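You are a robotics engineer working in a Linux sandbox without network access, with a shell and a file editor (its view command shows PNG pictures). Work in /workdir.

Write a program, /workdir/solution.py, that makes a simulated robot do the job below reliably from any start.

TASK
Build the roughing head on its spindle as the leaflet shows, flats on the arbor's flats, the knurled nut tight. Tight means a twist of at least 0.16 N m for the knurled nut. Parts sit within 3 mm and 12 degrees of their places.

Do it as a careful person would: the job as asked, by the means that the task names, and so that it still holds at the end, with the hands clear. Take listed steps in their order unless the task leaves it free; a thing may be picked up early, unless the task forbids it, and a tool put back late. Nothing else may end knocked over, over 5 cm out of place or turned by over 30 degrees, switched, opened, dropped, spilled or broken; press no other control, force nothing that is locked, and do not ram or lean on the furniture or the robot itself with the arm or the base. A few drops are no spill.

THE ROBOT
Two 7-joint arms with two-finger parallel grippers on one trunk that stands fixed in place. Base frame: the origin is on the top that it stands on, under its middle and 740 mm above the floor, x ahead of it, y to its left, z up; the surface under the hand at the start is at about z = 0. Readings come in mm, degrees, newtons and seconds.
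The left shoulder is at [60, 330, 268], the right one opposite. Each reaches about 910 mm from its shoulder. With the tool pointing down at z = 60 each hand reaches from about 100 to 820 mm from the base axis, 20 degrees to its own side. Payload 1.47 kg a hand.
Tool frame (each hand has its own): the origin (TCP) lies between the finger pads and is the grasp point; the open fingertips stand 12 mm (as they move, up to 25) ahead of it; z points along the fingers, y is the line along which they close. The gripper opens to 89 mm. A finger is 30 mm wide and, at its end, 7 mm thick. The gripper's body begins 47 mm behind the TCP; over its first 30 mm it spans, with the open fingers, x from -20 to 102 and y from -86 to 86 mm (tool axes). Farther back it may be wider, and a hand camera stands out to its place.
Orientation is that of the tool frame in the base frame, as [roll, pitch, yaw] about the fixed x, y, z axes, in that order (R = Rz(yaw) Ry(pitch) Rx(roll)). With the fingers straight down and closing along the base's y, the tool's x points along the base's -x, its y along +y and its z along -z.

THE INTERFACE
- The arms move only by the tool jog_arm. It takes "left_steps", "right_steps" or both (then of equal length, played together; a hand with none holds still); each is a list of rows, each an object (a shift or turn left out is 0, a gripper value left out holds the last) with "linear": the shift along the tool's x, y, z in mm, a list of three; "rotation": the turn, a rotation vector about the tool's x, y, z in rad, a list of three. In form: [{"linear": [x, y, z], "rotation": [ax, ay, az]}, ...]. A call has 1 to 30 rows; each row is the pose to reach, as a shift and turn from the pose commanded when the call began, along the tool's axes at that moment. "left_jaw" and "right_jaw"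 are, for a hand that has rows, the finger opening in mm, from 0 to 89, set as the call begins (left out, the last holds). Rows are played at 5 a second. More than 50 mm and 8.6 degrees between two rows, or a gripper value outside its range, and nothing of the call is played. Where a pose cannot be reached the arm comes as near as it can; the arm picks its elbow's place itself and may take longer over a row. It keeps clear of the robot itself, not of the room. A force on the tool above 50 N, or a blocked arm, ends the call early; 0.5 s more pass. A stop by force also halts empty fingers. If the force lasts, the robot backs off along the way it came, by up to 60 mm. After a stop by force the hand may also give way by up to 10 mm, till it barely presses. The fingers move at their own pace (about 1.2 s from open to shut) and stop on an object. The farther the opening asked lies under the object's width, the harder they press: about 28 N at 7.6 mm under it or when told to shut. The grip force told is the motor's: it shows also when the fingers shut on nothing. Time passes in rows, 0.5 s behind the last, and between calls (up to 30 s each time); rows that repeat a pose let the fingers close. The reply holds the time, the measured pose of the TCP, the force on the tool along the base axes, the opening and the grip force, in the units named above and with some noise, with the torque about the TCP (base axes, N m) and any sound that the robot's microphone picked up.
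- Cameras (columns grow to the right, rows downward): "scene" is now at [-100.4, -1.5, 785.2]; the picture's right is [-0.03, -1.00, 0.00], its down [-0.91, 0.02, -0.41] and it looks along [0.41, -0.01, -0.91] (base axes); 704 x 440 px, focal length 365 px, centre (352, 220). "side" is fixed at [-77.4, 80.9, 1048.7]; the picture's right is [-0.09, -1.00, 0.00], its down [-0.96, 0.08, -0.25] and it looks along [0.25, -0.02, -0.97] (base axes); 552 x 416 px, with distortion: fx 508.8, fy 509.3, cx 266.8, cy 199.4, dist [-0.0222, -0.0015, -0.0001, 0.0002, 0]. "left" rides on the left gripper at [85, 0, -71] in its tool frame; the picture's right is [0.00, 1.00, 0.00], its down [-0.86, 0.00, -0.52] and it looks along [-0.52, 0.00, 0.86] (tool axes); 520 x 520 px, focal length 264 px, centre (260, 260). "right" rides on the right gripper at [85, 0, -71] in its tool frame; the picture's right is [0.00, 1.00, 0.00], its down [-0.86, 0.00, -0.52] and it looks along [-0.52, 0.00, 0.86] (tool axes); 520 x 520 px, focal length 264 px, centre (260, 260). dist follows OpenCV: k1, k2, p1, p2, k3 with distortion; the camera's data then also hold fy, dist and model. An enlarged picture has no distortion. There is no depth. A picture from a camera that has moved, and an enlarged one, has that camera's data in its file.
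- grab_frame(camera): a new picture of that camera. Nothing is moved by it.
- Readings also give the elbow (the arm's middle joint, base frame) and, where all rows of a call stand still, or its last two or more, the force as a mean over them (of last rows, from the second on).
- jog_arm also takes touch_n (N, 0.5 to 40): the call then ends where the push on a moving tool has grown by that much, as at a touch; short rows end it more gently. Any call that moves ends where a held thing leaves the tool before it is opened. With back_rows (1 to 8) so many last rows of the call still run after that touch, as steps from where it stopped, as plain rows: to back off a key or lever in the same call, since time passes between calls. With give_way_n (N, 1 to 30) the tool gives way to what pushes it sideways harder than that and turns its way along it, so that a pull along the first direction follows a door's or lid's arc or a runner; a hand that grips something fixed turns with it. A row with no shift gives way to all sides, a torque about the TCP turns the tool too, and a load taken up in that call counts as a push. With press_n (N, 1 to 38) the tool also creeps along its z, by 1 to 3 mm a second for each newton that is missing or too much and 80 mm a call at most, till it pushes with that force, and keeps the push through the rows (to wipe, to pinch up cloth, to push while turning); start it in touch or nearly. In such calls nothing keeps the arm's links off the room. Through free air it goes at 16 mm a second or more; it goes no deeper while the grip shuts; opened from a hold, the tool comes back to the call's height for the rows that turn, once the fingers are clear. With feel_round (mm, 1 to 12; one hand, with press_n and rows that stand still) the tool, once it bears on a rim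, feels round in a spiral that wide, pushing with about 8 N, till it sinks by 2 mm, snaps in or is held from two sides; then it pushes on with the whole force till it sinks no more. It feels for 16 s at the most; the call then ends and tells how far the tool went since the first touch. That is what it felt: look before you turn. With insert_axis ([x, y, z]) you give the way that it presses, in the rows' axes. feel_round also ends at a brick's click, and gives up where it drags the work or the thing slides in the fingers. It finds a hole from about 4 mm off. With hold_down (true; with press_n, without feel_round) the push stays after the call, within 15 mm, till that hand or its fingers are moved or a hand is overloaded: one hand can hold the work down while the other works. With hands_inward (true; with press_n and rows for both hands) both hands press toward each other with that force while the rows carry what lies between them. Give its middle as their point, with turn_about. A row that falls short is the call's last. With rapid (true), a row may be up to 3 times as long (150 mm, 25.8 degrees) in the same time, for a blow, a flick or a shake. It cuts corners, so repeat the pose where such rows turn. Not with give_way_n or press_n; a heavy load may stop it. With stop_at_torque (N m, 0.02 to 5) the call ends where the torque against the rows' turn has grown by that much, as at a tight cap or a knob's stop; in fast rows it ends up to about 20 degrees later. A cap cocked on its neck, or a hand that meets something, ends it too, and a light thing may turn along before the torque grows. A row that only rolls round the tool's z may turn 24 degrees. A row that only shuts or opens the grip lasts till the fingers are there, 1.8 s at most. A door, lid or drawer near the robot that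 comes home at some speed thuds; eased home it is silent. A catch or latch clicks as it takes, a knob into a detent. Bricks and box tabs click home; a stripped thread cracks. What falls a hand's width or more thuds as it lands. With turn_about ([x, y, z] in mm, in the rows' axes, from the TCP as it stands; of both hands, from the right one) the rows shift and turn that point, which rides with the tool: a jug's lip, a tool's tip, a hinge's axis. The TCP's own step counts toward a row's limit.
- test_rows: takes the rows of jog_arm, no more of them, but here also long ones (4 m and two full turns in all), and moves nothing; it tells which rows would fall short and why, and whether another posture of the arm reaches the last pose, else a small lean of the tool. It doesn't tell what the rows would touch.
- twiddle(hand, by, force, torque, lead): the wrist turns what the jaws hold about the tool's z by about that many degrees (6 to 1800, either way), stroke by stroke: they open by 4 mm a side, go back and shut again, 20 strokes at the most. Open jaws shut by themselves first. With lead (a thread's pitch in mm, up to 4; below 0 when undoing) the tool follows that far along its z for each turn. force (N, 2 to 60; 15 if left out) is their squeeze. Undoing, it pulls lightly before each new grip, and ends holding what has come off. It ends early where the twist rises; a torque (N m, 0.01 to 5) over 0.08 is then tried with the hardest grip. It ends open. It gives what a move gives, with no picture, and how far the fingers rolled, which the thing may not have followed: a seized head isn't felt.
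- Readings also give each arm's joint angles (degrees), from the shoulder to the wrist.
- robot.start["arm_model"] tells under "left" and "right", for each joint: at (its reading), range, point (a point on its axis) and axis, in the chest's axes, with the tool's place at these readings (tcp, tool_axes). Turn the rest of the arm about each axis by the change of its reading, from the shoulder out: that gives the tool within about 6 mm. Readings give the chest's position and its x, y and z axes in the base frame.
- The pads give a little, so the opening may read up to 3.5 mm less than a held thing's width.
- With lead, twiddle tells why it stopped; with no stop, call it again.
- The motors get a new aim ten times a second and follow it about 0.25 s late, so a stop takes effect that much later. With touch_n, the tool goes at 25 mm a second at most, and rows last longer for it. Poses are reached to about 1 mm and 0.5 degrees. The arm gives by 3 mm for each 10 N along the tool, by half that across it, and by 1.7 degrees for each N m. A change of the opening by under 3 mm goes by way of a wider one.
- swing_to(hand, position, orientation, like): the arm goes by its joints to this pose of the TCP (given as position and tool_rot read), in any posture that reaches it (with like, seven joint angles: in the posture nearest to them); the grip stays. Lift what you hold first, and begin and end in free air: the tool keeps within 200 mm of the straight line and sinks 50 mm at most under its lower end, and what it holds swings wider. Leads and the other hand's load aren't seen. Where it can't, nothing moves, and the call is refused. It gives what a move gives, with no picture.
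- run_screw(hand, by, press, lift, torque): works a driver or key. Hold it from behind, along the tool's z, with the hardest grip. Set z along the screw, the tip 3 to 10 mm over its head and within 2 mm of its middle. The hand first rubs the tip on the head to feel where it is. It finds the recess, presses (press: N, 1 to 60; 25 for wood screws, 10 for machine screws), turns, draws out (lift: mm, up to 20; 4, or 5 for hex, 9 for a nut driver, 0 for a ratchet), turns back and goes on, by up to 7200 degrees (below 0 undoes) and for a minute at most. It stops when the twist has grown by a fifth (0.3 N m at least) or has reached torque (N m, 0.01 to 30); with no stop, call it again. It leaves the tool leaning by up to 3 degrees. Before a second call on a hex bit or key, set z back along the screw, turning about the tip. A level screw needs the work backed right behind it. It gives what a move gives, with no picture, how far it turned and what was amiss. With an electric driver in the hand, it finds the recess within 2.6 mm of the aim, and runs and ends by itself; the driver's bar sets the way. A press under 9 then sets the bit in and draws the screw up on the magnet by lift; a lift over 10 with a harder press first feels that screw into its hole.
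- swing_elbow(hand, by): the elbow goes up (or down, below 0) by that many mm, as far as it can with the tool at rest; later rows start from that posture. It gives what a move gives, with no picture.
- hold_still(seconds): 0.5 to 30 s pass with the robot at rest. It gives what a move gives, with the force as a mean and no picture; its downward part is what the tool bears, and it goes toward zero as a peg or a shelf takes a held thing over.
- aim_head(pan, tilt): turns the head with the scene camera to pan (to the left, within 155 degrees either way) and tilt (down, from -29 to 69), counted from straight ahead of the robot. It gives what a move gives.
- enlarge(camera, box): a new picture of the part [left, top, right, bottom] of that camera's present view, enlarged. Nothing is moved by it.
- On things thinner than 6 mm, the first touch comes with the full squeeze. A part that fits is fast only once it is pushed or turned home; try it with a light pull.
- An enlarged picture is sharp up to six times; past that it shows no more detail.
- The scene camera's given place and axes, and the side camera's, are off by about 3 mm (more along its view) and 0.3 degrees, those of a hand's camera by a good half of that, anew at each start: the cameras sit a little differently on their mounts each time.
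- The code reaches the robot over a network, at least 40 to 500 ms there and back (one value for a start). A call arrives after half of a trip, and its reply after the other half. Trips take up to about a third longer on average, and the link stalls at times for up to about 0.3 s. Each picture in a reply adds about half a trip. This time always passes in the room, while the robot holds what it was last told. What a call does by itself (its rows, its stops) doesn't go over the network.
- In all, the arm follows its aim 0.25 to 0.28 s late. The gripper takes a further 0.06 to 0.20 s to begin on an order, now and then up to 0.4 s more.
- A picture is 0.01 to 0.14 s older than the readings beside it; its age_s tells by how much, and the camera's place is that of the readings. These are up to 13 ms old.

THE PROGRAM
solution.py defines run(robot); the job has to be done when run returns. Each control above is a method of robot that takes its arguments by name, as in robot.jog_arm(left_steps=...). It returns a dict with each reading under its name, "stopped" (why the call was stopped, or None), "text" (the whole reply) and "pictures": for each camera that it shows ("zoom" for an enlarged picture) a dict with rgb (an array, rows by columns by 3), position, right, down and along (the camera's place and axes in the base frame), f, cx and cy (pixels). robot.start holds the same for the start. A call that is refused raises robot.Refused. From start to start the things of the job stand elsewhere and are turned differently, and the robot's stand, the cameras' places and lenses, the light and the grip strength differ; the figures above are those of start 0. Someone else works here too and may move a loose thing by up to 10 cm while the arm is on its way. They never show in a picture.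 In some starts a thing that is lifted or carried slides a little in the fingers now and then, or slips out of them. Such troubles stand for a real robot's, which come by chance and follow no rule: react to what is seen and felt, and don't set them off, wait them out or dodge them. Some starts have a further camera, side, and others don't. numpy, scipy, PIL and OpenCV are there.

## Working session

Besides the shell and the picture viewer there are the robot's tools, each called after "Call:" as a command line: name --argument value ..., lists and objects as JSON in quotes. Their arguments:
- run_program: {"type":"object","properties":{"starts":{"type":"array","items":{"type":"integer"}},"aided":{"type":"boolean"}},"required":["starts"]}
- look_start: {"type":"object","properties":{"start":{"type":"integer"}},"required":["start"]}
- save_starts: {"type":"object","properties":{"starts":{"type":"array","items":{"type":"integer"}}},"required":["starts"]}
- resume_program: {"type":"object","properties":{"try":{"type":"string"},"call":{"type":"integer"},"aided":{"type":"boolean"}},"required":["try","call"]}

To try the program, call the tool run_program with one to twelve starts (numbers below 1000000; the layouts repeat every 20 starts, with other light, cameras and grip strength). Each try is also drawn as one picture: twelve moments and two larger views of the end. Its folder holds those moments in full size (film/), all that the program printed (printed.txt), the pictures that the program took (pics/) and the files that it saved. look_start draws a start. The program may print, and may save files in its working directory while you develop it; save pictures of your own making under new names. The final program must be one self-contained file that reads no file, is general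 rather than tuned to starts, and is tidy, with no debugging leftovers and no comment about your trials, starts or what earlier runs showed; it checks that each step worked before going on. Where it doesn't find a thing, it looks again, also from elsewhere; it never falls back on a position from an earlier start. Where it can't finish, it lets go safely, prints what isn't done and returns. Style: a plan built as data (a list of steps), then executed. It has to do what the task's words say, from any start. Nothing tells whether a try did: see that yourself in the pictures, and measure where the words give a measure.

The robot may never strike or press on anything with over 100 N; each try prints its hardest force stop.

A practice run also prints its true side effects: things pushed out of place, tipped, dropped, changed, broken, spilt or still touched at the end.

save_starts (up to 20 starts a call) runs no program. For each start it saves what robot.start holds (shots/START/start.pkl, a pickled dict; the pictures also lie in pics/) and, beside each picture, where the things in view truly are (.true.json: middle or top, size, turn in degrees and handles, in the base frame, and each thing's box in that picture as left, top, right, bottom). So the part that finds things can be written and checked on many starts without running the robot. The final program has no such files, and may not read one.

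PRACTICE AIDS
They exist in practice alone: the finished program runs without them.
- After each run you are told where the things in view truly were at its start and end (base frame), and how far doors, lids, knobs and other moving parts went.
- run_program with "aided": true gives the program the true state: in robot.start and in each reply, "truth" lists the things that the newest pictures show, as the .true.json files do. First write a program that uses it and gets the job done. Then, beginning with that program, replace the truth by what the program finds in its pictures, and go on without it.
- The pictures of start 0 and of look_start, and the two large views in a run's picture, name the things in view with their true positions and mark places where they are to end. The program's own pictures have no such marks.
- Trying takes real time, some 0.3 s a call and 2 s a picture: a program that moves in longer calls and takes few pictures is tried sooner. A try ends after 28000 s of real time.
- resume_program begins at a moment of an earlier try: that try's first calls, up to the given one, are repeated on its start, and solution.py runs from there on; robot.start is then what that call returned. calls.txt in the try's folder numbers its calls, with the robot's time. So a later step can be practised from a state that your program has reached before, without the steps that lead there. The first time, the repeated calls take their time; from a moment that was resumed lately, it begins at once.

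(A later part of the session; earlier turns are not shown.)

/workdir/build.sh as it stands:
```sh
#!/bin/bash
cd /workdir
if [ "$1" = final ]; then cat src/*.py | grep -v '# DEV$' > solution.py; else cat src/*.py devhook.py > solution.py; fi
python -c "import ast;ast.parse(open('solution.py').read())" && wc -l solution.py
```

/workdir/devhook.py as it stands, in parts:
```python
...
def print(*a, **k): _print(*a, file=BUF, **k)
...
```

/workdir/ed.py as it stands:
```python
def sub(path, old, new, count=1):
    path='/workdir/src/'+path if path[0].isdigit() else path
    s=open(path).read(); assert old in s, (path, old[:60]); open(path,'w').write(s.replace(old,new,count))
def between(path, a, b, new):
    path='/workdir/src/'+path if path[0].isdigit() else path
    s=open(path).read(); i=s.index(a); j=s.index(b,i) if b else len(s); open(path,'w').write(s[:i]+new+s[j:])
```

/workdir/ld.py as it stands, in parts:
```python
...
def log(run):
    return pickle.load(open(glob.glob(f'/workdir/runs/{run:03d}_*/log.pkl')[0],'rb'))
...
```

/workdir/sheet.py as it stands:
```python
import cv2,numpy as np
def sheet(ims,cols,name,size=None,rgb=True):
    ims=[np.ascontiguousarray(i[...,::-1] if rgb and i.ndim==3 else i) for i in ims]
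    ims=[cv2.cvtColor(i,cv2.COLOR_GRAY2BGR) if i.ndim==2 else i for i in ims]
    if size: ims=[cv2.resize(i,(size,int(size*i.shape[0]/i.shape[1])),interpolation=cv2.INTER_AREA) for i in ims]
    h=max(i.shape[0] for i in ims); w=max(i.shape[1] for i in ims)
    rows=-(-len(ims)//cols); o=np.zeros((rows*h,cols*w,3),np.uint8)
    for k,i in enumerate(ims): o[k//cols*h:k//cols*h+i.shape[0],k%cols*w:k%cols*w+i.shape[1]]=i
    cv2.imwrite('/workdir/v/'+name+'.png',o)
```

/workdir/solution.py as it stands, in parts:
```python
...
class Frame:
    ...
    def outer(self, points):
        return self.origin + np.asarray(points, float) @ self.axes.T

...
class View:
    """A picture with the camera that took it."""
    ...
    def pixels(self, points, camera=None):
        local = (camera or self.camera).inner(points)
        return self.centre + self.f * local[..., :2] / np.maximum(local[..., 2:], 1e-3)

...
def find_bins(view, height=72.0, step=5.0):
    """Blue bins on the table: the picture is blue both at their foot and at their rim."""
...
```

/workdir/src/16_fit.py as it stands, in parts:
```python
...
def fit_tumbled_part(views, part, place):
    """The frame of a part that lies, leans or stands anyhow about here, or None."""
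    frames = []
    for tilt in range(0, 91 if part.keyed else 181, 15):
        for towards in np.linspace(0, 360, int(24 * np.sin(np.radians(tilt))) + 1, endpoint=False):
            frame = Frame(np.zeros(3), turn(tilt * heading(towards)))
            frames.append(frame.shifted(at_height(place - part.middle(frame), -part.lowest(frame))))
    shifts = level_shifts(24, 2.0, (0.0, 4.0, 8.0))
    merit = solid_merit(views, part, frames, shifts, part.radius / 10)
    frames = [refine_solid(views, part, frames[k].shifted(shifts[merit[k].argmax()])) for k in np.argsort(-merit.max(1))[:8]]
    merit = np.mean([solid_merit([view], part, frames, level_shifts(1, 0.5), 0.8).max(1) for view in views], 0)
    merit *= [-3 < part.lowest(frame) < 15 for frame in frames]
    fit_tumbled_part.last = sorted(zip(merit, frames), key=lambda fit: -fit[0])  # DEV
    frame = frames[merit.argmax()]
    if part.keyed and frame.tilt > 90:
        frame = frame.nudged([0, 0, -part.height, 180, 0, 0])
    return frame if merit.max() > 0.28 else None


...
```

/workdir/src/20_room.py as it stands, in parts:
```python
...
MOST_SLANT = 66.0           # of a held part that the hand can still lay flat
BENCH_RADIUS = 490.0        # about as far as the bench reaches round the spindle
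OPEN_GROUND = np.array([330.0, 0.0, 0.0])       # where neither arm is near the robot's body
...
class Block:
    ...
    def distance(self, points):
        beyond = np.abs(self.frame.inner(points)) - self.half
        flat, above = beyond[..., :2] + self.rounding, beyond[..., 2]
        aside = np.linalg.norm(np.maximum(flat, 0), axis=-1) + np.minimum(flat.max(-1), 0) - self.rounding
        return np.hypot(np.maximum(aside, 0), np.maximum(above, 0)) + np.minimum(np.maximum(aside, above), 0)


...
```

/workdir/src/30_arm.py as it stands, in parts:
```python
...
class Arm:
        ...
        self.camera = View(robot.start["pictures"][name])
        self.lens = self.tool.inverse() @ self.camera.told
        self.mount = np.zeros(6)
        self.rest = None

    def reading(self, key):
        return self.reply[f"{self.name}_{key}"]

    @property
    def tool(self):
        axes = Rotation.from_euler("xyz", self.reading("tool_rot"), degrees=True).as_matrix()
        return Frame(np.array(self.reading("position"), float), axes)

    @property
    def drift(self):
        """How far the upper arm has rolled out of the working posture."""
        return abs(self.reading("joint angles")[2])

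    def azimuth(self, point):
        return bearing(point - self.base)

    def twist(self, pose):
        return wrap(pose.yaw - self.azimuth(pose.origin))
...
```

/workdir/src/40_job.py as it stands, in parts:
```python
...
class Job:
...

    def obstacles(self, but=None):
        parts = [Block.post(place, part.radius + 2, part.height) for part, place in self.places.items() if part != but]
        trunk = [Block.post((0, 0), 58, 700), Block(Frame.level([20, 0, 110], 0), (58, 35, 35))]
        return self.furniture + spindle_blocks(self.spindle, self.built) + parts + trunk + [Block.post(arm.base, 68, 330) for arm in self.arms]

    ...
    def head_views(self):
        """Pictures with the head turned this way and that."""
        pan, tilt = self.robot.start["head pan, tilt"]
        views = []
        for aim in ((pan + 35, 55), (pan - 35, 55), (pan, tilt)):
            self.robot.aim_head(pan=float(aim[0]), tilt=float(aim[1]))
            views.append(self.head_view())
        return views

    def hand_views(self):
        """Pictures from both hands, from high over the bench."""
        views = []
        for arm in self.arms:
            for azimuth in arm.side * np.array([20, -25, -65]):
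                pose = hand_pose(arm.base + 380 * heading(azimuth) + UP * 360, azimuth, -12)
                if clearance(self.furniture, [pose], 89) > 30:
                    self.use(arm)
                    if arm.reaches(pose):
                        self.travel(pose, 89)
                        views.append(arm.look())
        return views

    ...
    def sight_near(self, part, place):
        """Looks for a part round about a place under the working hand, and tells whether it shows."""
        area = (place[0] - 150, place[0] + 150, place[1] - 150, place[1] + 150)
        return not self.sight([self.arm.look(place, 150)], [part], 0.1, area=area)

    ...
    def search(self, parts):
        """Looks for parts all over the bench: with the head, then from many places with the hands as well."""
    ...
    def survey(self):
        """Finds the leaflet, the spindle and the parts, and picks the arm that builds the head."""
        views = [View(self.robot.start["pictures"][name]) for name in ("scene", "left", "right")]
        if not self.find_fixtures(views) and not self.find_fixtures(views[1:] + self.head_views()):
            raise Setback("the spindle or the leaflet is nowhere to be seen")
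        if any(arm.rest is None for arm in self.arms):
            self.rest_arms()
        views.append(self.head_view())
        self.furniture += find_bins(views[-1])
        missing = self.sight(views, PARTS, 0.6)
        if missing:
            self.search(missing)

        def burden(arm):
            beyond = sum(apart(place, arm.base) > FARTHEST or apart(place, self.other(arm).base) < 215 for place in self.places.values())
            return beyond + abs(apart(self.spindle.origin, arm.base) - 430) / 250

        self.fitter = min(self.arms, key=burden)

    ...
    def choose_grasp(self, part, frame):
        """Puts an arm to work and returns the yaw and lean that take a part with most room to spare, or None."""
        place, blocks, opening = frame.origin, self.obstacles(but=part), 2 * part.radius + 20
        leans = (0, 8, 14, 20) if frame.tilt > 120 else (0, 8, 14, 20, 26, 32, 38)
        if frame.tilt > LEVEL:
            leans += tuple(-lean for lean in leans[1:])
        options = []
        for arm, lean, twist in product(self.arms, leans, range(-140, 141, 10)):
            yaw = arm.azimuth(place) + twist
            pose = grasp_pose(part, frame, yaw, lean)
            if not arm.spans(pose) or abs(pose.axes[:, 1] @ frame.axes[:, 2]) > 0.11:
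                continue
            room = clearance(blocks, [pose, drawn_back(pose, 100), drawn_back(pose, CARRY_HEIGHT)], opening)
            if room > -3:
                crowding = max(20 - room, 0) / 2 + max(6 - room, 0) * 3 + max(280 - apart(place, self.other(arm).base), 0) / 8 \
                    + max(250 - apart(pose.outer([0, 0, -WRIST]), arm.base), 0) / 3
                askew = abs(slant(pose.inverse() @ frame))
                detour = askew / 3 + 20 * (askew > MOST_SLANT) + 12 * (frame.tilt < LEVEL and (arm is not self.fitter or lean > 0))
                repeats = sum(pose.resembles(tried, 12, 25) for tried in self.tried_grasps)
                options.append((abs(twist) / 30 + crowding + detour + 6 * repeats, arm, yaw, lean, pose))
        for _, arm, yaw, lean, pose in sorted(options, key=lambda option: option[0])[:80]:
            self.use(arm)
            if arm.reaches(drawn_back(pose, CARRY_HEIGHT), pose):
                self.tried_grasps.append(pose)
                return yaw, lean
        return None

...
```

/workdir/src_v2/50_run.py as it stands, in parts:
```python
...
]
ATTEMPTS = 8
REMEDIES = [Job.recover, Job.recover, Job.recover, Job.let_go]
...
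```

```bash
cd /workdir && python - <<'E'
from ed import sub
sub('src/16_fit.py','merit.max() > 0.28 else','merit.max() > 0.2 else')
sub('src/50_run.py','ATTEMPTS = 8','ATTEMPTS = 14')
sub('src/20_room.py','''BENCH_RADIUS =''','''ELBOW_ROOM = 420.0          # that an arm needs round its base
BENCH_RADIUS =''')
sub('src/40_job.py','''    def obstacles(self''','''    @property
    def free_arms(self):
        """The arms that can work without bringing their elbow to the bench's wall."""
        room = [self.furniture[1].distance(arm.base) for arm in self.arms]
        return [arm for arm, space in zip(self.arms, room) if space >= min(ELBOW_ROOM, max(room))]

    def obstacles(self''')
sub('src/40_job.py','''        views = []
        for arm in self.arms:
            for azimuth''','''        views = []
        for arm in self.free_arms:
            for azimuth''')
sub('src/40_job.py','''        """Pictures from both hands, from high over the bench."""''','''        """Pictures from the hands, from high over the bench."""''')
sub('src/40_job.py','self.fitter = min(self.arms, key=burden)','self.fitter = min(self.free_arms, key=burden)')
sub('src/40_job.py','in product(self.arms, leans,','in product(self.free_arms, leans,')
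E
grep -A14 "didn't get down" runs/028_start206/trace.txt | cut -c1-170; n=$(grep -n "grip knurled" runs/028_start206/trace.txt | head -1 | cut -d: -f1); tail -n +$n runs/028_start206/trace.txt | grep "grasp\|Setback\|TUMB\|set_down\|thud\|SIGHT.*knurl" | sed 's/\(x[lr]-\?[0-9]*\/[0-9]* \)\{6,\}/xxxxxx /' | cut -c1-130
```

```text
Setback: the fingers didn't get down round the back flange
  69.6 l n3 jaw=76.1 [377.7 204.3 30.2] tw21 e[-0.1 0.5 -0.8] J-65/-47/94 F[-1 0 0] T-0.01 o75.6
  71.0 l n4 [378.4 205.6 186. ] tw21 e[1.8 1.6 1. ] J-51/-53/61 F[0 0 0] T0.01 o75.6
   grasp left yaw -1 lean 0 [369.4 213.5  11. ] tilt 0
  74.6 l n1 jaw=64 [369.3 212.5 185.8] tw20 e[-0.1 -1. 0.8] J-50/-53/59 F[0 0 1] T-0.01 o64.1
   SIGHT#11 back  1.08 [411. 174.] steel 0.00 [219. 110.] brass 0.00 [283. 296.] front 2.07 [267. 308.]
   SIGHT#12 knurl 0.19 [237. 114.]
   grasp left yaw -164 lean 0 [411.4 173.5  11. ] tilt 0
  83.0 l n24 jaw=64 [405.9 176.6 183.3] tw-128 e[-2.3 0.2 -1.8] J-27/-22/48 F[0 0 0] T-0.03 o64.1
  84.0 l n2 jaw=64 [411.5 173. 184.9] tw-140 e[0.1 -0.5 -0.1] J-25/-19/46 F[0 0 0] T0.00 o64.1
   SIGHT#13 back  2.16 [409. 174.] steel 0.01 [453. 164.] brass 0.00 [453. 198.] front 0.00 [307. 266.]
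   SIGHT#14 knurl 0.19 [453. 270.]
  85.9 l n3 [408.7 173.9 74.3] tw-140 e[-0.7 0.4 -0.5] J-33/0/57 F[-1 0 0] T-0.01 o64.1
   FIT#15 back flange [407.33 173.39  12.53] yaw 154.0 tilt [0.19 0.1 ] met 1.00 1.00 sup 1.68  
> grip back flange  
Setback: the part slipped out of the fingers
   SIGHT#63 knurl 0.95 [321. -49.]
   grasp left yaw -55 lean 0 [321.3 -48.7  16. ] tilt 0
   SIGHT#64 knurl 1.95 [321. -49.]
   SIGHT#66 knurl 1.98 [323. -49.]
TUMBLED#67 knurl m0.53 [320. -51.   8.] tilt 180 None 
   grasp right yaw 47 lean 20 [319.99 -50.9    0.41] tilt 180
Setback: the part slipped out of the fingers
   SIGHT#68 knurl 0.91 [345. -31.]
   grasp left yaw -52 lean 0 [344.9 -30.6  16. ] tilt 0
   SIGHT#69 knurl 2.03 [349. -29.]
   SIGHT#71 knurl 1.99 [351. -29.]
TUMBLED#72 knurl m0.55 [347. -30.   9.] tilt 180 None 
   grasp right yaw 46 lean 20 [346.65 -30.26   0.77] tilt 180
> set_down
xr-88/70 xr-89/70 xr-89/70   472.4 r n20 [379.6 -69.6 186.4] tw69 e[5. 43.1 1.4] J-13/-10/33 F[0 -1 0] T0.02 o17.8 STOP 15: the he
Setback: the part slipped out of the fingers
   SIGHT#73 knurl 0.19 [ 293. -167.]
   grasp left yaw -65 lean 0 [ 293.4 -166.6   16. ] tilt 0
   SIGHT#74 knurl 0.36 [173. -87.]
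   grasp left yaw -75 lean 0 [173.4 -86.6  16. ] tilt 0
   SIGHT#75 knurl 0.31 [221.  61.]
   grasp left yaw -59 lean 0 [221.4  61.4  16. ] tilt 0
   SIGHT#76 knurl 0.32 [253. 135.]
   grasp left yaw -125 lean 0 [253.4 135.4  16. ] tilt 0
   SIGHT#77 knurl 0.92 [393. 147.]
   grasp left yaw -49 lean 0 [393.4 147.4  16. ] tilt 0
   SIGHT#78 knurl 1.67 [391. 149.]
```

```bash
cd /workdir && python - <<'E'
import glob,re,numpy as np
T={};F={}
for f in glob.glob('runs/02[45]_*/trace.txt'):
    L=open(f).read().split('\n'); cur=None
    for i,l in enumerate(L):
        if not l.startswith('   SIGHT'): continue
        prev=L[i-1]
        if 'SIGHT' in prev: prev=L[i-2]
        local=bool(re.search(r'jaw=|n\d+ \[',prev)) and 'swing' not in prev and not re.search(r'\[27\d\.\d* +-?6[34]\d',prev)
        if not local: continue
        for m in re.finditer(r'(back|steel|brass|front|knurl) +(\d\.\d\d) \[[^]]*\]( WRONG)?',l):
            (F if m[3] else T).setdefault(m[1],[]).append(float(m[2]))
for k in T:
    print(k,'true/unknown low',np.round(sorted(x for x in T[k] if 0.1<x<1.0),2)); print('     false',np.round(sorted(F.get(k,[]))[-12:],2))
E
```

```text
back true/unknown low [0.31 0.32 0.52 0.59 0.76 0.77 0.79 0.89 0.9  0.9  0.9  0.99 0.99]
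     false []
steel true/unknown low [0.11 0.14 0.14 0.14 0.16 0.16 0.16 0.17 0.19 0.21 0.22 0.22 0.29 0.31
 0.33 0.34 0.34 0.35 0.36 0.37 0.44 0.63 0.64 0.7  0.75 0.84 0.84 0.84
 0.84 0.87 0.87 0.87 0.89 0.9  0.91 0.92 0.93 0.93 0.94 0.94 0.95 0.95
 0.96 0.96 0.98 0.98 0.98 0.99]
     false [0.43 0.44 0.47 0.48 0.48 0.5 ]
brass true/unknown low [0.13 0.16 0.18 0.18 0.21 0.21 0.21 0.35 0.38 0.47 0.52 0.63 0.71 0.75
 0.81 0.84 0.86 0.89 0.9  0.91 0.93 0.97 0.97 0.98]
     false []
front true/unknown low [0.18 0.4  0.4  0.44 0.45 0.48 0.49 0.54 0.59 0.71 0.84 0.92 0.96 0.98
 0.98 0.98 0.99]
     false []
knurl true/unknown low [0.11 0.13 0.15 0.17 0.17 0.17 0.22 0.23 0.23 0.24 0.24 0.24 0.24 0.25
 0.26 0.27 0.27 0.27 0.29 0.29 0.3  0.3  0.3  0.31 0.31 0.32 0.33 0.33
 0.34 0.35 0.35 0.35 0.35 0.35 0.35 0.35 0.35 0.35 0.36 0.36 0.38 0.38
 0.38 0.39 0.39 0.39 0.4  0.4  0.4  0.41 0.42 0.42 0.43 0.43 0.45 0.45
 0.45 0.46 0.46 0.46 0.48 0.49 0.5  0.51 0.52 0.52 0.53 0.54 0.54 0.58
 0.6  0.6  0.65 0.67 0.68 0.69 0.72 0.73 0.74 0.79 0.79 0.81 0.84 0.85
 0.85 0.88 0.88 0.89 0.9  0.9  0.91 0.92 0.92 0.93 0.93 0.93 0.94 0.94
 0.95 0.95 0.95 0.96 0.97 0.97 0.98 0.99 0.99]
     false [0.92 0.97 0.98 0.98 0.99 1.12 1.13 1.13 1.29 1.31 1.5  1.6 ]
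```

```bash
cd /workdir && python - <<'E'
from ed import sub
sub('src/40_job.py','[part], 0.1, area=area)','[part], 0.45, area=area)')
E
./build.sh
```

```text
1525 solution.py
```

Call:
run_program --starts '[210,212,213,214,215,216,217,218,219,220,221,222]'

```text
start 210: the program ran to its end; ended at 369 s after 155 calls; force stops 0; side effects: none; picture: runs/029_start210/film.png
truly, at the start (base frame, mm): back flange middle [464.0, 79.0, 6.0], turned -167.0 degrees; steel wire wheel middle [297.0, 312.0, 7.0], turned 107.0 degrees; brass wire wheel middle [528.0, 208.0, 7.0], turned 65.0 degrees; front flange middle [217.0, -94.0, 6.0], turned -180.0 degrees; knurled nut middle [95.0, 193.0, 8.0], turned -107.0 degrees; leaflet middle [575.0, -53.0, 133.0], turned -136.0 degrees
truly, at the end (base frame, mm): back flange middle [346.0, 149.0, 76.0], turned -136.0 degrees; steel wire wheel middle [346.0, 149.0, 88.0], turned 45.0 degrees; brass wire wheel middle [346.0, 149.0, 101.0], turned 45.0 degrees; front flange middle [346.0, 149.0, 113.0], turned -142.0 degrees; knurled nut middle [346.0, 149.0, 127.0], turned -29.0 degrees
The roughing head is built and its nut is tight. cpu 40

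start 212: the program ran to its end; ended at 383 s after 156 calls; force stops 0; side effects: none; picture: runs/029_start212/film.png
truly, at the start (base frame, mm): back flange middle [285.0, 28.0, 6.0], turned -134.0 degrees; steel wire wheel middle [400.0, -319.0, 7.0], turned -82.0 degrees; brass wire wheel middle [395.0, -228.0, 7.0], turned -165.0 degrees; front flange middle [386.0, -59.0, 6.0], turned -175.0 degrees; knurled nut middle [205.0, -204.0, 8.0], turned 123.0 degrees; leaflet middle [573.0, -86.0, 133.0], turned -87.0 degrees; parts bin middle [600.0, -550.0, 35.0], turned -87.0 degrees
truly, at the end (base frame, mm): back flange middle [290.0, -99.0, 76.0], turned -90.0 degrees; steel wire wheel middle [290.0, -99.0, 88.0], turned 90.0 degrees; brass wire wheel middle [290.0, -100.0, 101.0], turned -90.0 degrees; front flange middle [290.0, -100.0, 113.0], turned -89.0 degrees; knurled nut middle [290.0, -100.0, 127.0], turned -132.0 degrees
The roughing head is built and its nut is tight. cpu 46

start 213: the program ran to its end; ended at 400 s after 171 calls; force stops 0; side effects: none; picture: runs/029_start213/film.png
truly, at the start (base frame, mm): back flange middle [432.0, -231.0, 6.0], turned -44.0 degrees; steel wire wheel middle [159.0, -139.0, 7.0], turned -125.0 degrees; brass wire wheel middle [278.0, 48.0, 7.0], turned 166.0 degrees; front flange middle [259.0, -285.0, 6.0], turned 125.0 degrees; knurled nut middle [345.0, -24.0, 8.0], turned -55.0 degrees; leaflet middle [609.0, 8.0, 133.0], turned -82.0 degrees
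truly, at the end (base frame, mm): back flange middle [340.0, -149.0, 76.0], turned -90.0 degrees; steel wire wheel middle [340.0, -149.0, 88.0], turned -90.0 degrees; brass wire wheel middle [340.0, -149.0, 101.0], turned 89.0 degrees; front flange middle [340.0, -150.0, 113.0], turned 89.0 degrees; knurled nut middle [340.0, -150.0, 127.0], turned -3.0 degrees
Setback: the part slipped out of the fingers
The roughing head is built and its nut is tight. cpu 55

start 214: the program ran to its end; ended at 376 s after 148 calls; force stops 0; side effects: none; picture: runs/029_start214/film.png
truly, at the start (base frame, mm): back flange middle [185.0, 132.0, 6.0], turned 113.0 degrees; steel wire wheel middle [338.0, 192.0, 7.0], turned -22.0 degrees; brass wire wheel middle [201.0, -42.0, 7.0], turned -84.0 degrees; front flange middle [66.0, -160.0, 6.0], turned -19.0 degrees; knurled nut middle [164.0, 36.0, 8.0], turned 26.0 degrees; leaflet middle [542.0, -16.0, 133.0], turned -151.0 degrees
truly, at the end (base frame, mm): back flange middle [276.0, 77.0, 76.0], turned 44.0 degrees; steel wire wheel middle [276.0, 78.0, 88.0], turned -136.0 degrees; brass wire wheel middle [276.0, 78.0, 101.0], turned -135.0 degrees; front flange middle [276.0, 78.0, 113.0], turned -133.0 degrees; knurled nut middle [276.0, 78.0, 127.0], turned 168.0 degrees
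The roughing head is built and its nut is tight. cpu 35

start 215: the program ran to its end; ended at 431 s after 162 calls; force stops 0; side effects: none; picture: runs/029_start215/film.png
truly, at the start (base frame, mm): back flange middle [361.0, -22.0, 6.0], turned 81.0 degrees; steel wire wheel middle [448.0, -76.0, 7.0], turned 72.0 degrees; brass wire wheel middle [250.0, -203.0, 7.0], turned -42.0 degrees; front flange middle [246.0, -321.0, 6.0], turned 21.0 degrees; knurled nut middle [382.0, -341.0, 8.0], turned 21.0 degrees; leaflet middle [573.0, 49.0, 133.0], turned -41.0 degrees
truly, at the end (base frame, mm): back flange middle [346.0, -148.0, 76.0], turned 134.0 degrees; steel wire wheel middle [347.0, -148.0, 88.0], turned 135.0 degrees; brass wire wheel middle [346.0, -148.0, 101.0], turned -46.0 degrees; front flange middle [346.0, -148.0, 113.0], turned 134.0 degrees; knurled nut middle [346.0, -149.0, 127.0], turned 125.0 degrees
The roughing head is built and its nut is tight. cpu 42

start 216: the program ran to its end; ended at 408 s after 154 calls; force stops 0; side effects: none; picture: runs/029_start216/film.png
truly, at the start (base frame, mm): back flange middle [179.0, -107.0, 6.0], turned 50.0 degrees; steel wire wheel middle [408.0, -423.0, 7.0], turned 59.0 degrees; brass wire wheel middle [193.0, -254.0, 7.0], turned 177.0 degrees; front flange middle [514.0, -240.0, 6.0], turned -142.0 degrees; knurled nut middle [367.0, -282.0, 8.0], turned -104.0 degrees; leaflet middle [567.0, -3.0, 133.0], turned -41.0 degrees
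truly, at the end (base frame, mm): back flange middle [346.0, -148.0, 76.0], turned -45.0 degrees; steel wire wheel middle [346.0, -148.0, 88.0], turned 134.0 degrees; brass wire wheel middle [346.0, -148.0, 101.0], turned 135.0 degrees; front flange middle [346.0, -148.0, 113.0], turned -46.0 degrees; knurled nut middle [346.0, -149.0, 127.0], turned 21.0 degrees
The roughing head is built and its nut is tight. cpu 39

start 217: the program ran to its end; ended at 413 s after 171 calls; force stops 0; side effects: none; picture: runs/029_start217/film.png
truly, at the start (base frame, mm): back flange middle [129.0, -135.0, 6.0], turned -33.0 degrees; steel wire wheel middle [243.0, -307.0, 7.0], turned 76.0 degrees; brass wire wheel middle [200.0, 49.0, 7.0], turned 32.0 degrees; front flange middle [297.0, 88.0, 6.0], turned 22.0 degrees; knurled nut middle [377.0, -147.0, 8.0], turned 13.0 degrees; leaflet middle [556.0, -75.0, 133.0], turned -83.0 degrees
truly, at the end (base frame, mm): back flange middle [290.0, -100.0, 76.0], turned -90.0 degrees; steel wire wheel middle [290.0, -100.0, 88.0], turned 88.0 degrees; brass wire wheel middle [290.0, -101.0, 101.0], turned 90.0 degrees; front flange middle [290.0, -99.0, 113.0], turned 92.0 degrees; knurled nut middle [290.0, -100.0, 127.0], turned 138.0 degrees
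The roughing head is built and its nut is tight. cpu 50

start 218: the program ran to its end; ended at 597 s after 283 calls; force stops 0; side effects: none; picture: runs/029_start218/film.png
truly, at the start (base frame, mm): back flange middle [416.0, 323.0, 6.0], turned -146.0 degrees; steel wire wheel middle [251.0, 314.0, 7.0], turned 8.0 degrees; brass wire wheel middle [165.0, 213.0, 7.0], turned 135.0 degrees; front flange middle [303.0, -154.0, 6.0], turned 72.0 degrees; knurled nut middle [216.0, -81.0, 8.0], turned 85.0 degrees; leaflet middle [578.0, 211.0, 133.0], turned -86.0 degrees; parts bin middle [600.0, -250.0, 35.0], turned -87.0 degrees
truly, at the end (base frame, mm): back flange middle [290.0, 199.0, 76.0], turned 90.0 degrees; steel wire wheel middle [290.0, 200.0, 88.0], turned 90.0 degrees; brass wire wheel middle [290.0, 200.0, 101.0], turned 89.0 degrees; front flange middle [290.0, 199.0, 113.0], turned 90.0 degrees; knurled nut middle [290.0, 200.0, 127.0], turned -162.0 degrees
Setback: the part slipped out of the fingers
Setback: the part slipped out of the fingers
TUMBLED#51 knurl m0.38 [254.  57.  14.] tilt 90 None 
The roughing head is built and its nut is tight. cpu 102

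start 219: the program ran to its end; ended at 465 s after 195 calls; force stops 0; side effects: none; picture: runs/029_start219/film.png
truly, at the start (base frame, mm): back flange middle [322.0, 104.0, 6.0], turned -121.0 degrees; steel wire wheel middle [480.0, -168.0, 7.0], turned -105.0 degrees; brass wire wheel middle [219.0, -104.0, 7.0], turned -149.0 degrees; front flange middle [400.0, -396.0, 6.0], turned -178.0 degrees; knurled nut middle [199.0, -203.0, 8.0], turned -52.0 degrees; leaflet middle [638.0, -130.0, 133.0], turned -87.0 degrees
truly, at the end (base frame, mm): back flange middle [340.0, -199.0, 76.0], turned -90.0 degrees; steel wire wheel middle [340.0, -199.0, 88.0], turned -90.0 degrees; brass wire wheel middle [340.0, -199.0, 101.0], turned 89.0 degrees; front flange middle [340.0, -200.0, 113.0], turned -90.0 degrees; knurled nut middle [340.0, -200.0, 127.0], turned 1.0 degrees
Setback: the part slipped out of the fingers
Setback: the back flange doesn't show in the fingers
Setback: the part slipped out of the fingers
The roughing head is built and its nut is tight. cpu 59

start 220: the program ran to its end; ended at 1749 s after 752 calls; force stops 1, the hardest at 50 N; side effects: none; picture: runs/029_start220/film.png
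truly, at the start (base frame, mm): back flange middle [139.0, 224.0, 6.0], turned -109.0 degrees; steel wire wheel middle [299.0, 47.0, 7.0], turned -162.0 degrees; brass wire wheel middle [275.0, 293.0, 7.0], turned -64.0 degrees; front flange middle [51.0, -160.0, 6.0], turned 101.0 degrees; knurled nut middle [166.0, -123.0, 8.0], turned 132.0 degrees; leaflet middle [497.0, 119.0, 133.0], turned -91.0 degrees
truly, at the end (base frame, mm): back flange middle [190.0, 101.0, 76.0], turned -88.0 degrees; steel wire wheel middle [190.0, 101.0, 88.0], turned -90.0 degrees; brass wire wheel middle [190.0, 101.0, 101.0], turned -90.0 degrees; front flange middle [190.0, 100.0, 113.0], turned 88.0 degrees; knurled nut middle [190.0, 100.0, 127.0], turned -149.0 degrees
Setback: the fingers didn't get hold of the back flange
Setback: the part slipped out of the fingers
TUMBLED#27 back  m0.49 [ 460. -289.   21.] tilt 90 None 
Setback: the right hand didn't get to its place: stopped in row 3 (right hand): the force on the tool passed i
TUMBLED#39 back  m0.16 [ 451. -297.   28.] tilt 89 None NONE
TUMBLED#49 back  m0.10 [306.  55.   6.] tilt 3 None NONE
Setback: the back flange is nowhere to be seen
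TUMBLED#65 back  m0.48 [ 460. -289.   21.] tilt 90 None 
TUMBLED#75 back  m0.24 [ 456. -293.   31.] tilt 75 None 
Setback: the part slipped out of the fingers
Setback: the part slipped out of the fingers
Setback: the right hand didn't get to its place: the arm fell short
Setback: the part slipped out of the fingers
Setback: the right hand didn't get to its place: the arm fell short
Setback: the part slipped out of the fingers
TUMBLED#105 back  m0.18 [ 406. -338.   34.] tilt 88 None NONE
TUMBLED#115 back  m0.14 [ 428. -307.   22.] tilt 72 None NONE
TUMBLED#125 back  m0.53 [ 437. -183.   21.] tilt 91 None 
TUMBLED#131 back  m0.53 [ 281. -149.   22.] tilt 90 None 
The roughing head is built and its nut is tight. cpu 377

start 221: the program ran to its end; ended at 458 s after 207 calls; force stops 0; side effects: none; picture: runs/029_start221/film.png
truly, at the start (base frame, mm): back flange middle [88.0, -201.0, 6.0], turned 109.0 degrees; steel wire wheel middle [336.0, -212.0, 7.0], turned -30.0 degrees; brass wire wheel middle [179.0, 22.0, 7.0], turned -161.0 degrees; front flange middle [237.0, -293.0, 6.0], turned -162.0 degrees; knurled nut middle [144.0, -125.0, 8.0], turned -66.0 degrees; leaflet middle [522.0, -48.0, 133.0], turned -88.0 degrees; parts bin middle [550.0, -600.0, 35.0], turned -87.0 degrees
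truly, at the end (base frame, mm): back flange middle [240.0, -149.0, 76.0], turned 88.0 degrees; steel wire wheel middle [240.0, -149.0, 88.0], turned 90.0 degrees; brass wire wheel middle [240.0, -149.0, 101.0], turned 89.0 degrees; front flange middle [240.0, -150.0, 113.0], turned -91.0 degrees; knurled nut middle [240.0, -150.0, 127.0], turned 46.0 degrees
The roughing head is built and its nut is tight. cpu 60

start 222: the program ran to its end; ended at 456 s after 183 calls; force stops 0; side effects: none; picture: runs/029_start222/film.png
truly, at the start (base frame, mm): back flange middle [373.0, -53.0, 6.0], turned -94.0 degrees; steel wire wheel middle [342.0, -282.0, 7.0], turned -32.0 degrees; brass wire wheel middle [164.0, -134.0, 7.0], turned 104.0 degrees; front flange middle [283.0, -492.0, 6.0], turned -8.0 degrees; knurled nut middle [386.0, -464.0, 8.0], turned -155.0 degrees; parts bin middle [600.0, -600.0, 35.0], turned -87.0 degrees; leaflet middle [570.0, -42.0, 133.0], turned -86.0 degrees
truly, at the end (base frame, mm): back flange middle [290.0, -149.0, 76.0], turned -93.0 degrees; steel wire wheel middle [290.0, -150.0, 88.0], turned -91.0 degrees; brass wire wheel middle [290.0, -149.0, 101.0], turned 89.0 degrees; front flange middle [290.0, -150.0, 113.0], turned 89.0 degrees; knurled nut middle [290.0, -150.0, 127.0], turned -25.0 degrees
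Setback: the part slipped out of the fingers
Setback: the fingers didn't get hold of the back flange
The roughing head is built and its nut is tight. cpu 52
```

```bash
cd /workdir; n=$(grep -n "TUMBLED#27" runs/029_start220/trace.txt | head -1 | cut -d: -f1); tail -n +$((n-14)) runs/029_start220/trace.txt | grep -v "SIGHT.*knurl\|FIT#" | sed 's/ T-\?[0-9.]* / /; s/\(x[lr]-\?[0-9]*\/[0-9]* \)\{4,\}/xxxx /; s/JOINTS \[[^]]*\]//; s/ steel.*//; s/stops so far.*//' | cut -c1-170 | head -36; echo ......;  tail -n +$n runs/029_start220/trace.txt | grep "grasp\|Setback\|TUMB\|set_down\|thud\|search" | sed 's/\(x[lr]-\?[0-9]*\/[0-9]* \)\{4,\}/xxxx /' | cut -c1-110 | head -70
```

```text
  239.5 r n1 jaw=89 [220.4 16. 359.3] tw0 e[-0.4 1.6 -0.7] J8/-40/38 F[0 0 1] o88.8
   SIGHT#20 back  0.41 [ 430. -292.]
   grasp right yaw 126 lean 20 [ 430. -292.   11.] tilt 0
  262.8 r n11 jaw=64 [395.7 -243.9 181.7] tw112 e[0.9 -0.5 -3.3] J3/-25/21 F[0 0 0] o63.6
   SIGHT#22 back  0.01 [ 444. -298.]
  265.4 r n3 [419.9 -272.6 79.1] tw117 e[2.4 2.2 0.6] J-8/-6/23 F[0 0 0] o63.6
  268.1 r n3 [396.9 -242.9 184.9] tw111 e[-0.1 -2.3 -0.1] J0/-26/23 F[-1 0 -1] o63.6
   SIGHT#25 back  0.01 [ 442. -298.]
  273.0 r n8 [395.9 -241.9 184.4] tw59 e[-1. 1. -0.5] J-7/-28/31 F[0 0 0] o63.6
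  276.7 r n8 [445.5 -208.1 185. ] tw108 e[0. -0.4 -0.3] J-1/-13/27 F[0 0 0] o63.6
TUMBLED#27 back  m0.49 [ 460. -289.   21.] tilt 90 None 
> search 
  290.1 r n24 [306.9 -564.6 428.6] tw19 e[-1. -0.2 1. ] J-43/-19/0 F[0 0 0] o63.6
  292.1 r n5 [280.4 -643.8 480.6] tw0 e[2.2 -2.5 0.6] J-49/-11/-3 F[0 -1 0] o63.6
   SIGHT#28 back  0.02 [302.  46.]
  307.2 l n7 jaw=89 [413.1 456.8 361. ] tw-0 e[-4.2 -3.2 1. ] J0/-31/-14 F[0 0 1] o88.6
  311.1 l n8 jaw=89 [408.4 170. 360.8] tw0 e[3.8 0.6 0.8] J20/-28/2 F[0 0 0] o88.6
  315.5 l n7 jaw=89 [220.2 -12.5 358.1] tw-0 e[-0.6 1.9 -1.9] J40/-31/18 F[0 1 -1] o88.6
  322.3 l n21 [277.8 639.5 486. ] tw0 e[-0.4 -1.8 6. ] J-3/-16/-39  F[-1 0 1] o88.6
  323.5 l n1 [276.9 641.2 479.2] tw-0 e[-1.3 -0.1 -0.8] J-3/-16/-39 F[0 0 0] o88.6
  326.5 r n7 jaw=89 [418.2 -457. 359. ] tw-0 e[0.9 3. -1. ] J-35/-29/12 F[0 -1 -1] o88.6
  330.2 r n8 jaw=89 [403.1 -169.5 361.5] tw-0 e[-1.5 -0.1 1.5] J-14/-34/28 F[0 0 0] o88.6
  334.0 r n7 jaw=89 [222. 18.1 355.8] tw0 e[1.2 3.7 -4.2] J6/-41/40 F[-1 -2 0] o88.6
   SIGHT#30 back  0.21 [ 430. -294.]
   grasp right yaw -24 lean 0 [ 430. -294.   11.] tilt 0
  360.4 r n14 jaw=64 [429.2 -297.5 184.8] tw-30 e[-0.8 -3.5 -0.2] J-38/-21/41 F[0 0 -1] o63.5
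   SIGHT#32 back  0.36 [ 416. -308.]
  363.1 r n3 [427.6 -293.4 89.8] tw-30 e[-2.4 0.6 15. ] J-41/-7/48 F[0 0 0] o63.5 STOP 3: the force on the tool passed its limit at 50 N (the readings are from after the 
Setback: the right hand didn't get to its place: stopped in row 3 (right hand): the force on the tool passed its limit at 50 N (the readings are from after the stop); the
  364.9 r n3 jaw=75.5 [427.5 -293.3 89.8] tw-30 e[-0.1 0.1 0. ] J-41/-7/48 F[0 0 1] o75.6 
  366.6 r n3 [429.1 -294.1 185.5] tw-30 e[0.3 -1.1 0.5] J-37/-20/40 F[0 0 0] o75.6 
   grasp right yaw -54 lean 0 [ 430. -294.   11.] tilt 0
  370.9 r n5 jaw=64 [429.2 -292.9 184. ] tw-60 e[-0.8 1.1 -1. ] J-42/-23/45 F[0 -1 0] o63.8 
   SIGHT#34 back  0.31 [ 418. -302.]
  373.4 r n3 [426.8 -293.7 73.8] tw-60 e[-3.2 0.3 -1. ] J-49/-4/55 F[1 0 0] o63.8 
  375.9 r n3 [427. -296. 186.6] tw-60 e[-0.2 -2.1 1.6] J-43/-24/45 F[0 1 -1] o63.8 
......
TUMBLED#27 back  m0.49 [ 460. -289.   21.] tilt 90 None 
> search 
   grasp right yaw -24 lean 0 [ 430. -294.   11.] tilt 0
Setback: the right hand didn't get to its place: stopped in row 3 (right hand): the force on the tool passed i
   grasp right yaw -54 lean 0 [ 430. -294.   11.] tilt 0
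TUMBLED#39 back  m0.16 [ 451. -297.   28.] tilt 89 None NONE
> search 
   grasp right yaw 47 lean 0 [302.  48.  11.] tilt 0
TUMBLED#49 back  m0.10 [306.  55.   6.] tilt 3 None NONE
> search 
Setback: the back flange is nowhere to be seen
> search 
   grasp right yaw 126 lean 20 [ 430. -292.   11.] tilt 0
TUMBLED#65 back  m0.48 [ 460. -289.   21.] tilt 90 None 
> search 
   grasp right yaw -84 lean 0 [ 430. -292.   11.] tilt 0
TUMBLED#75 back  m0.24 [ 456. -293.   31.] tilt 75 None 
   grasp right yaw -84 lean -38 [ 456.18 -288.04   32.38] tilt 75
> set_down
  780.3 r n5 [435.6 -107.8 328.9] tw-115 e[0.6 -2. -6.1] J-68/-48/83 F[0 0 0] T0.01 o31.3 STOP 5: the held thi
Setback: the part slipped out of the fingers
> search 
   grasp right yaw -26 lean 0 [ 406. -306.   11.] tilt 0
   grasp right yaw 2 lean 0 [ 394. -316.   11.] tilt 0
   grasp right yaw 1 lean 0 [ 410. -326.   11.] tilt 0
Setback: the part slipped out of the fingers
xxxx    grasp right yaw -29 lean 0 [ 410. -326.   11.] tilt 0
Setback: the right hand didn't get to its place: the arm fell short
Setback: the part slipped out of the fingers
xxxx    grasp right yaw 1 lean 0 [ 410. -326.   11.] tilt 0
Setback: the right hand didn't get to its place: the arm fell short
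xxxx    grasp right yaw -29 lean 0 [ 410. -326.   11.] tilt 0
Setback: the part slipped out of the fingers
xxxx    grasp right yaw 1 lean 0 [ 410. -326.   11.] tilt 0
   grasp right yaw -29 lean 0 [ 392. -326.   11.] tilt 0
TUMBLED#105 back  m0.18 [ 406. -338.   34.] tilt 88 None NONE
> search 
   grasp right yaw 144 lean 0 [ 404. -304.   11.] tilt 0
TUMBLED#115 back  m0.14 [ 428. -307.   22.] tilt 72 None NONE
> search 
   grasp right yaw -88 lean 0 [ 436. -176.   11.] tilt 0
TUMBLED#125 back  m0.53 [ 437. -183.   21.] tilt 91 None 
   grasp left yaw -123 lean -8 [ 439.78 -178.62   21.39] tilt 89
> set_down
   grasp right yaw 39 lean 0 [ 280.96 -148.98   11.  ] tilt 0
TUMBLED#131 back  m0.53 [ 281. -149.   22.] tilt 90 None 
xl0/38 xl0/32    grasp right yaw 118 lean -38 [ 283.65 -154.2    22.27] tilt 90
> set_down
   grasp right yaw 10 lean 0 [ 279.58 -147.68   11.  ] tilt 0
   grasp right yaw 17 lean 0 [300.  46.  13.] tilt 0
   grasp right yaw 71 lean 0 [278. 292.  13.] tilt 0
xl-40/0    grasp left yaw -51 lean 0 [  54. -160.   11.] tilt 0
> set_down
   grasp right yaw 52 lean 0 [249.69 -87.79  11.  ] tilt 0
   grasp right yaw 63 lean 0 [ 165.69 -123.79   16.  ] tilt 0
```

View /workdir/runs/029_start220/film.png

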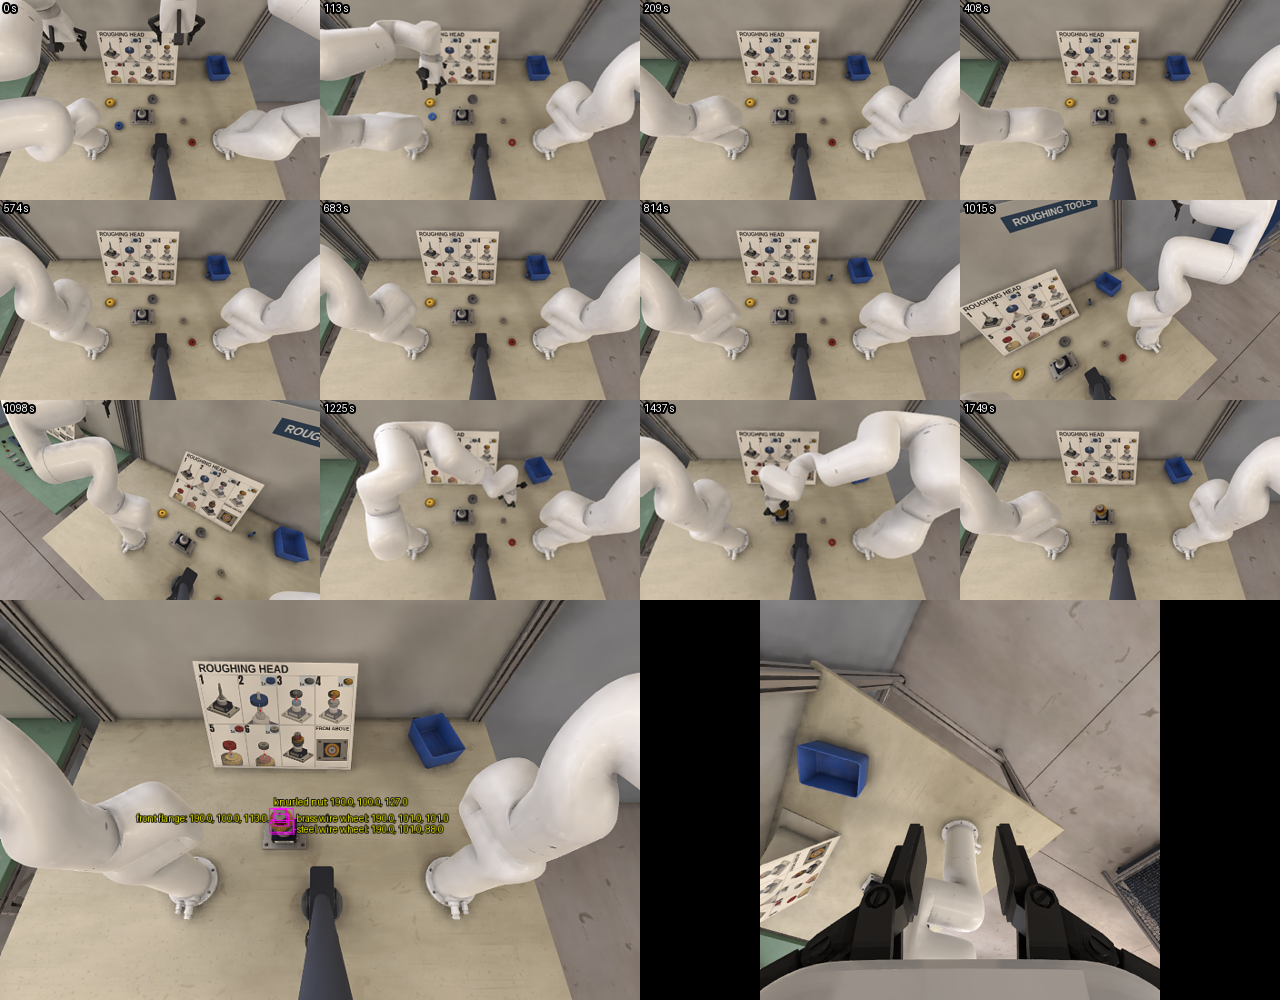

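```bash
cd /workdir && cat ld.py; ./build.sh final >/dev/null; cat > t16.py <<'E'
import glob,pickle,cv2,numpy as np,sys
from solution import *
from sheet import sheet
def view(v):
    p=dict(v[1]); p['rgb']=cv2.imdecode(p['jpg'],1); return View(p,v[2])
ims=[]
for d in sorted(glob.glob('runs/02[89]_*')):
    L=pickle.load(open(d+'/log.pkl','rb')); V=[view(v) for v in L[0][1][0]]
    B=find_bins(V[-1]); print(d[5:],[(b.frame.origin[:2].round().tolist(),np.round(b.half[:2]).tolist(),round(b.frame.yaw)) for b in B])
    if int(d[-3:]) in (220,200,210,218,215,204):
        im=V[-1].rgb.copy()
        for b in B:
            for z in (0,72):
                P=b.frame.outer([[sx*b.half[0],sy*b.half[1],z] for sx,sy in((1,1),(1,-1),(-1,-1),(-1,1))]); cv2.polylines(im,[V[-1].pixels(P).round().astype(np.int32)],True,(255,0,0),1)
        ims.append(im)
sheet(ims[:6],2,'bins',size=640)
E
python t16.py; python - <<'E'
import json
t=json.load(open('/workdir/shots/1/pics/000_side.true.json')) if __import__('os').path.exists('/workdir/shots/1/pics/000_side.true.json') else None
import glob
for f in glob.glob('/workdir/shots/*/pics/*.true.json'):
    t=json.load(open(f)); t=t['things'] if isinstance(t,dict) else t
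    b=[x for x in t if 'bin' in x['name']]
    if b: print(b[0]); break
E
```

```text
import glob,pickle,json,sys,time
sys.path.insert(0,'/workdir')
from sheet import sheet
for _f in sorted(glob.glob('/workdir/src/*.py')): exec(compile(open(_f).read(),_f,'exec'))
np.set_printoptions(suppress=True,precision=2,linewidth=170)
def shot(i):
    s=pickle.load(open(f'/workdir/shots/{i}/start.pkl','rb')); T={}
    for f in glob.glob(f'/workdir/shots/{i}/pics/*.true.json'):
        for t in json.load(open(f))['things']: T[t['name']]=t
    return s,T
def draw(view,pix,ok=None,scale=1):
    im=cv2.resize(view.rgb,None,fx=scale,fy=scale,interpolation=cv2.INTER_CUBIC)
    for k,p in enumerate(pix):
        if np.abs(p).max()<3000: cv2.circle(im,tuple(int(round(c)) for c in ((p+.5)*scale-.5)*8),9,(0,255,0) if ok is None or ok[k] else (255,0,0),-1,cv2.LINE_AA,3)
    return im
def unpk(a):
    if isinstance(a,tuple) and a[0]=='view':
        p=dict(a[1]); p['rgb']=cv2.imdecode(p['jpg'],1); return View(p,a[2])
    if isinstance(a,tuple) and a[0]=='frame': return Frame(a[1],a[2])
    if isinstance(a,tuple) and a[0]=='part': return [p for p in PARTS if p.name==a[1]][0]
    if isinstance(a,list): return [unpk(b) for b in a]
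    return a
def log(run):
    return pickle.load(open(glob.glob(f'/workdir/runs/{run:03d}_*/log.pkl')[0],'rb'))
def refit(e):
    a=unpk(e[1]); r=fit_part(*a,**e[2]); G,o,met,sup=fit_part.last
    return r,draw(a[0],a[0].pixels(G.outer(o))[:,0],met)
028_start200 [([494.0, -351.0], [81.0, 60.0], 3)]
028_start201 [([555.0, -600.0], [78.0, 58.0], 0)]
028_start202 [([597.0, -615.0], [80.0, 58.0], 0)]
028_start203 [([605.0, -553.0], [78.0, 58.0], 3)]
028_start204 [([550.0, -555.0], [78.0, 58.0], 0)]
028_start205 [([608.0, -550.0], [58.0, 76.0], 90)]
028_start206 [([607.0, -257.0], [75.0, 55.0], 0)]
028_start207 [([612.0, -548.0], [60.0, 80.0], 90)]
028_start208 [([605.0, -555.0], [58.0, 78.0], 90)]
028_start209 [([555.0, -565.0], [58.0, 78.0], 90)]
028_start210 [([241.0, -392.0], [59.0, 80.0], 48)]
028_start211 [([605.0, -560.0], [78.0, 58.0], 0)]
029_start210 [([241.0, -392.0], [59.0, 80.0], 48)]
029_start212 [([612.0, -562.0], [56.0, 76.0], 90)]
029_start213 [([660.0, -607.0], [78.0, 60.0], 0)]
029_start214 []
029_start215 []
029_start216 []
029_start217 [([608.0, -565.0], [58.0, 80.0], 90)]
029_start218 [([600.0, -255.0], [58.0, 78.0], 90)]
029_start219 [([660.0, -655.0], [58.0, 78.0], 90)]
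029_start220 [([510.0, -365.0], [58.0, 78.0], 90)]
029_start221 [([548.0, -598.0], [50.0, 76.0], 90)]
029_start222 [([600.0, -605.0], [78.0, 58.0], 0)]
{'name': 'parts bin', 'centre': [600.0, -550.0, 35.0], 'size': [110.0, 150.0, 70.0], 'yaw': -87.0, 'tilt': 0, 'foot_top_z': [0.0, 70.0], 'box': [393, 395, 464, 420]}
```

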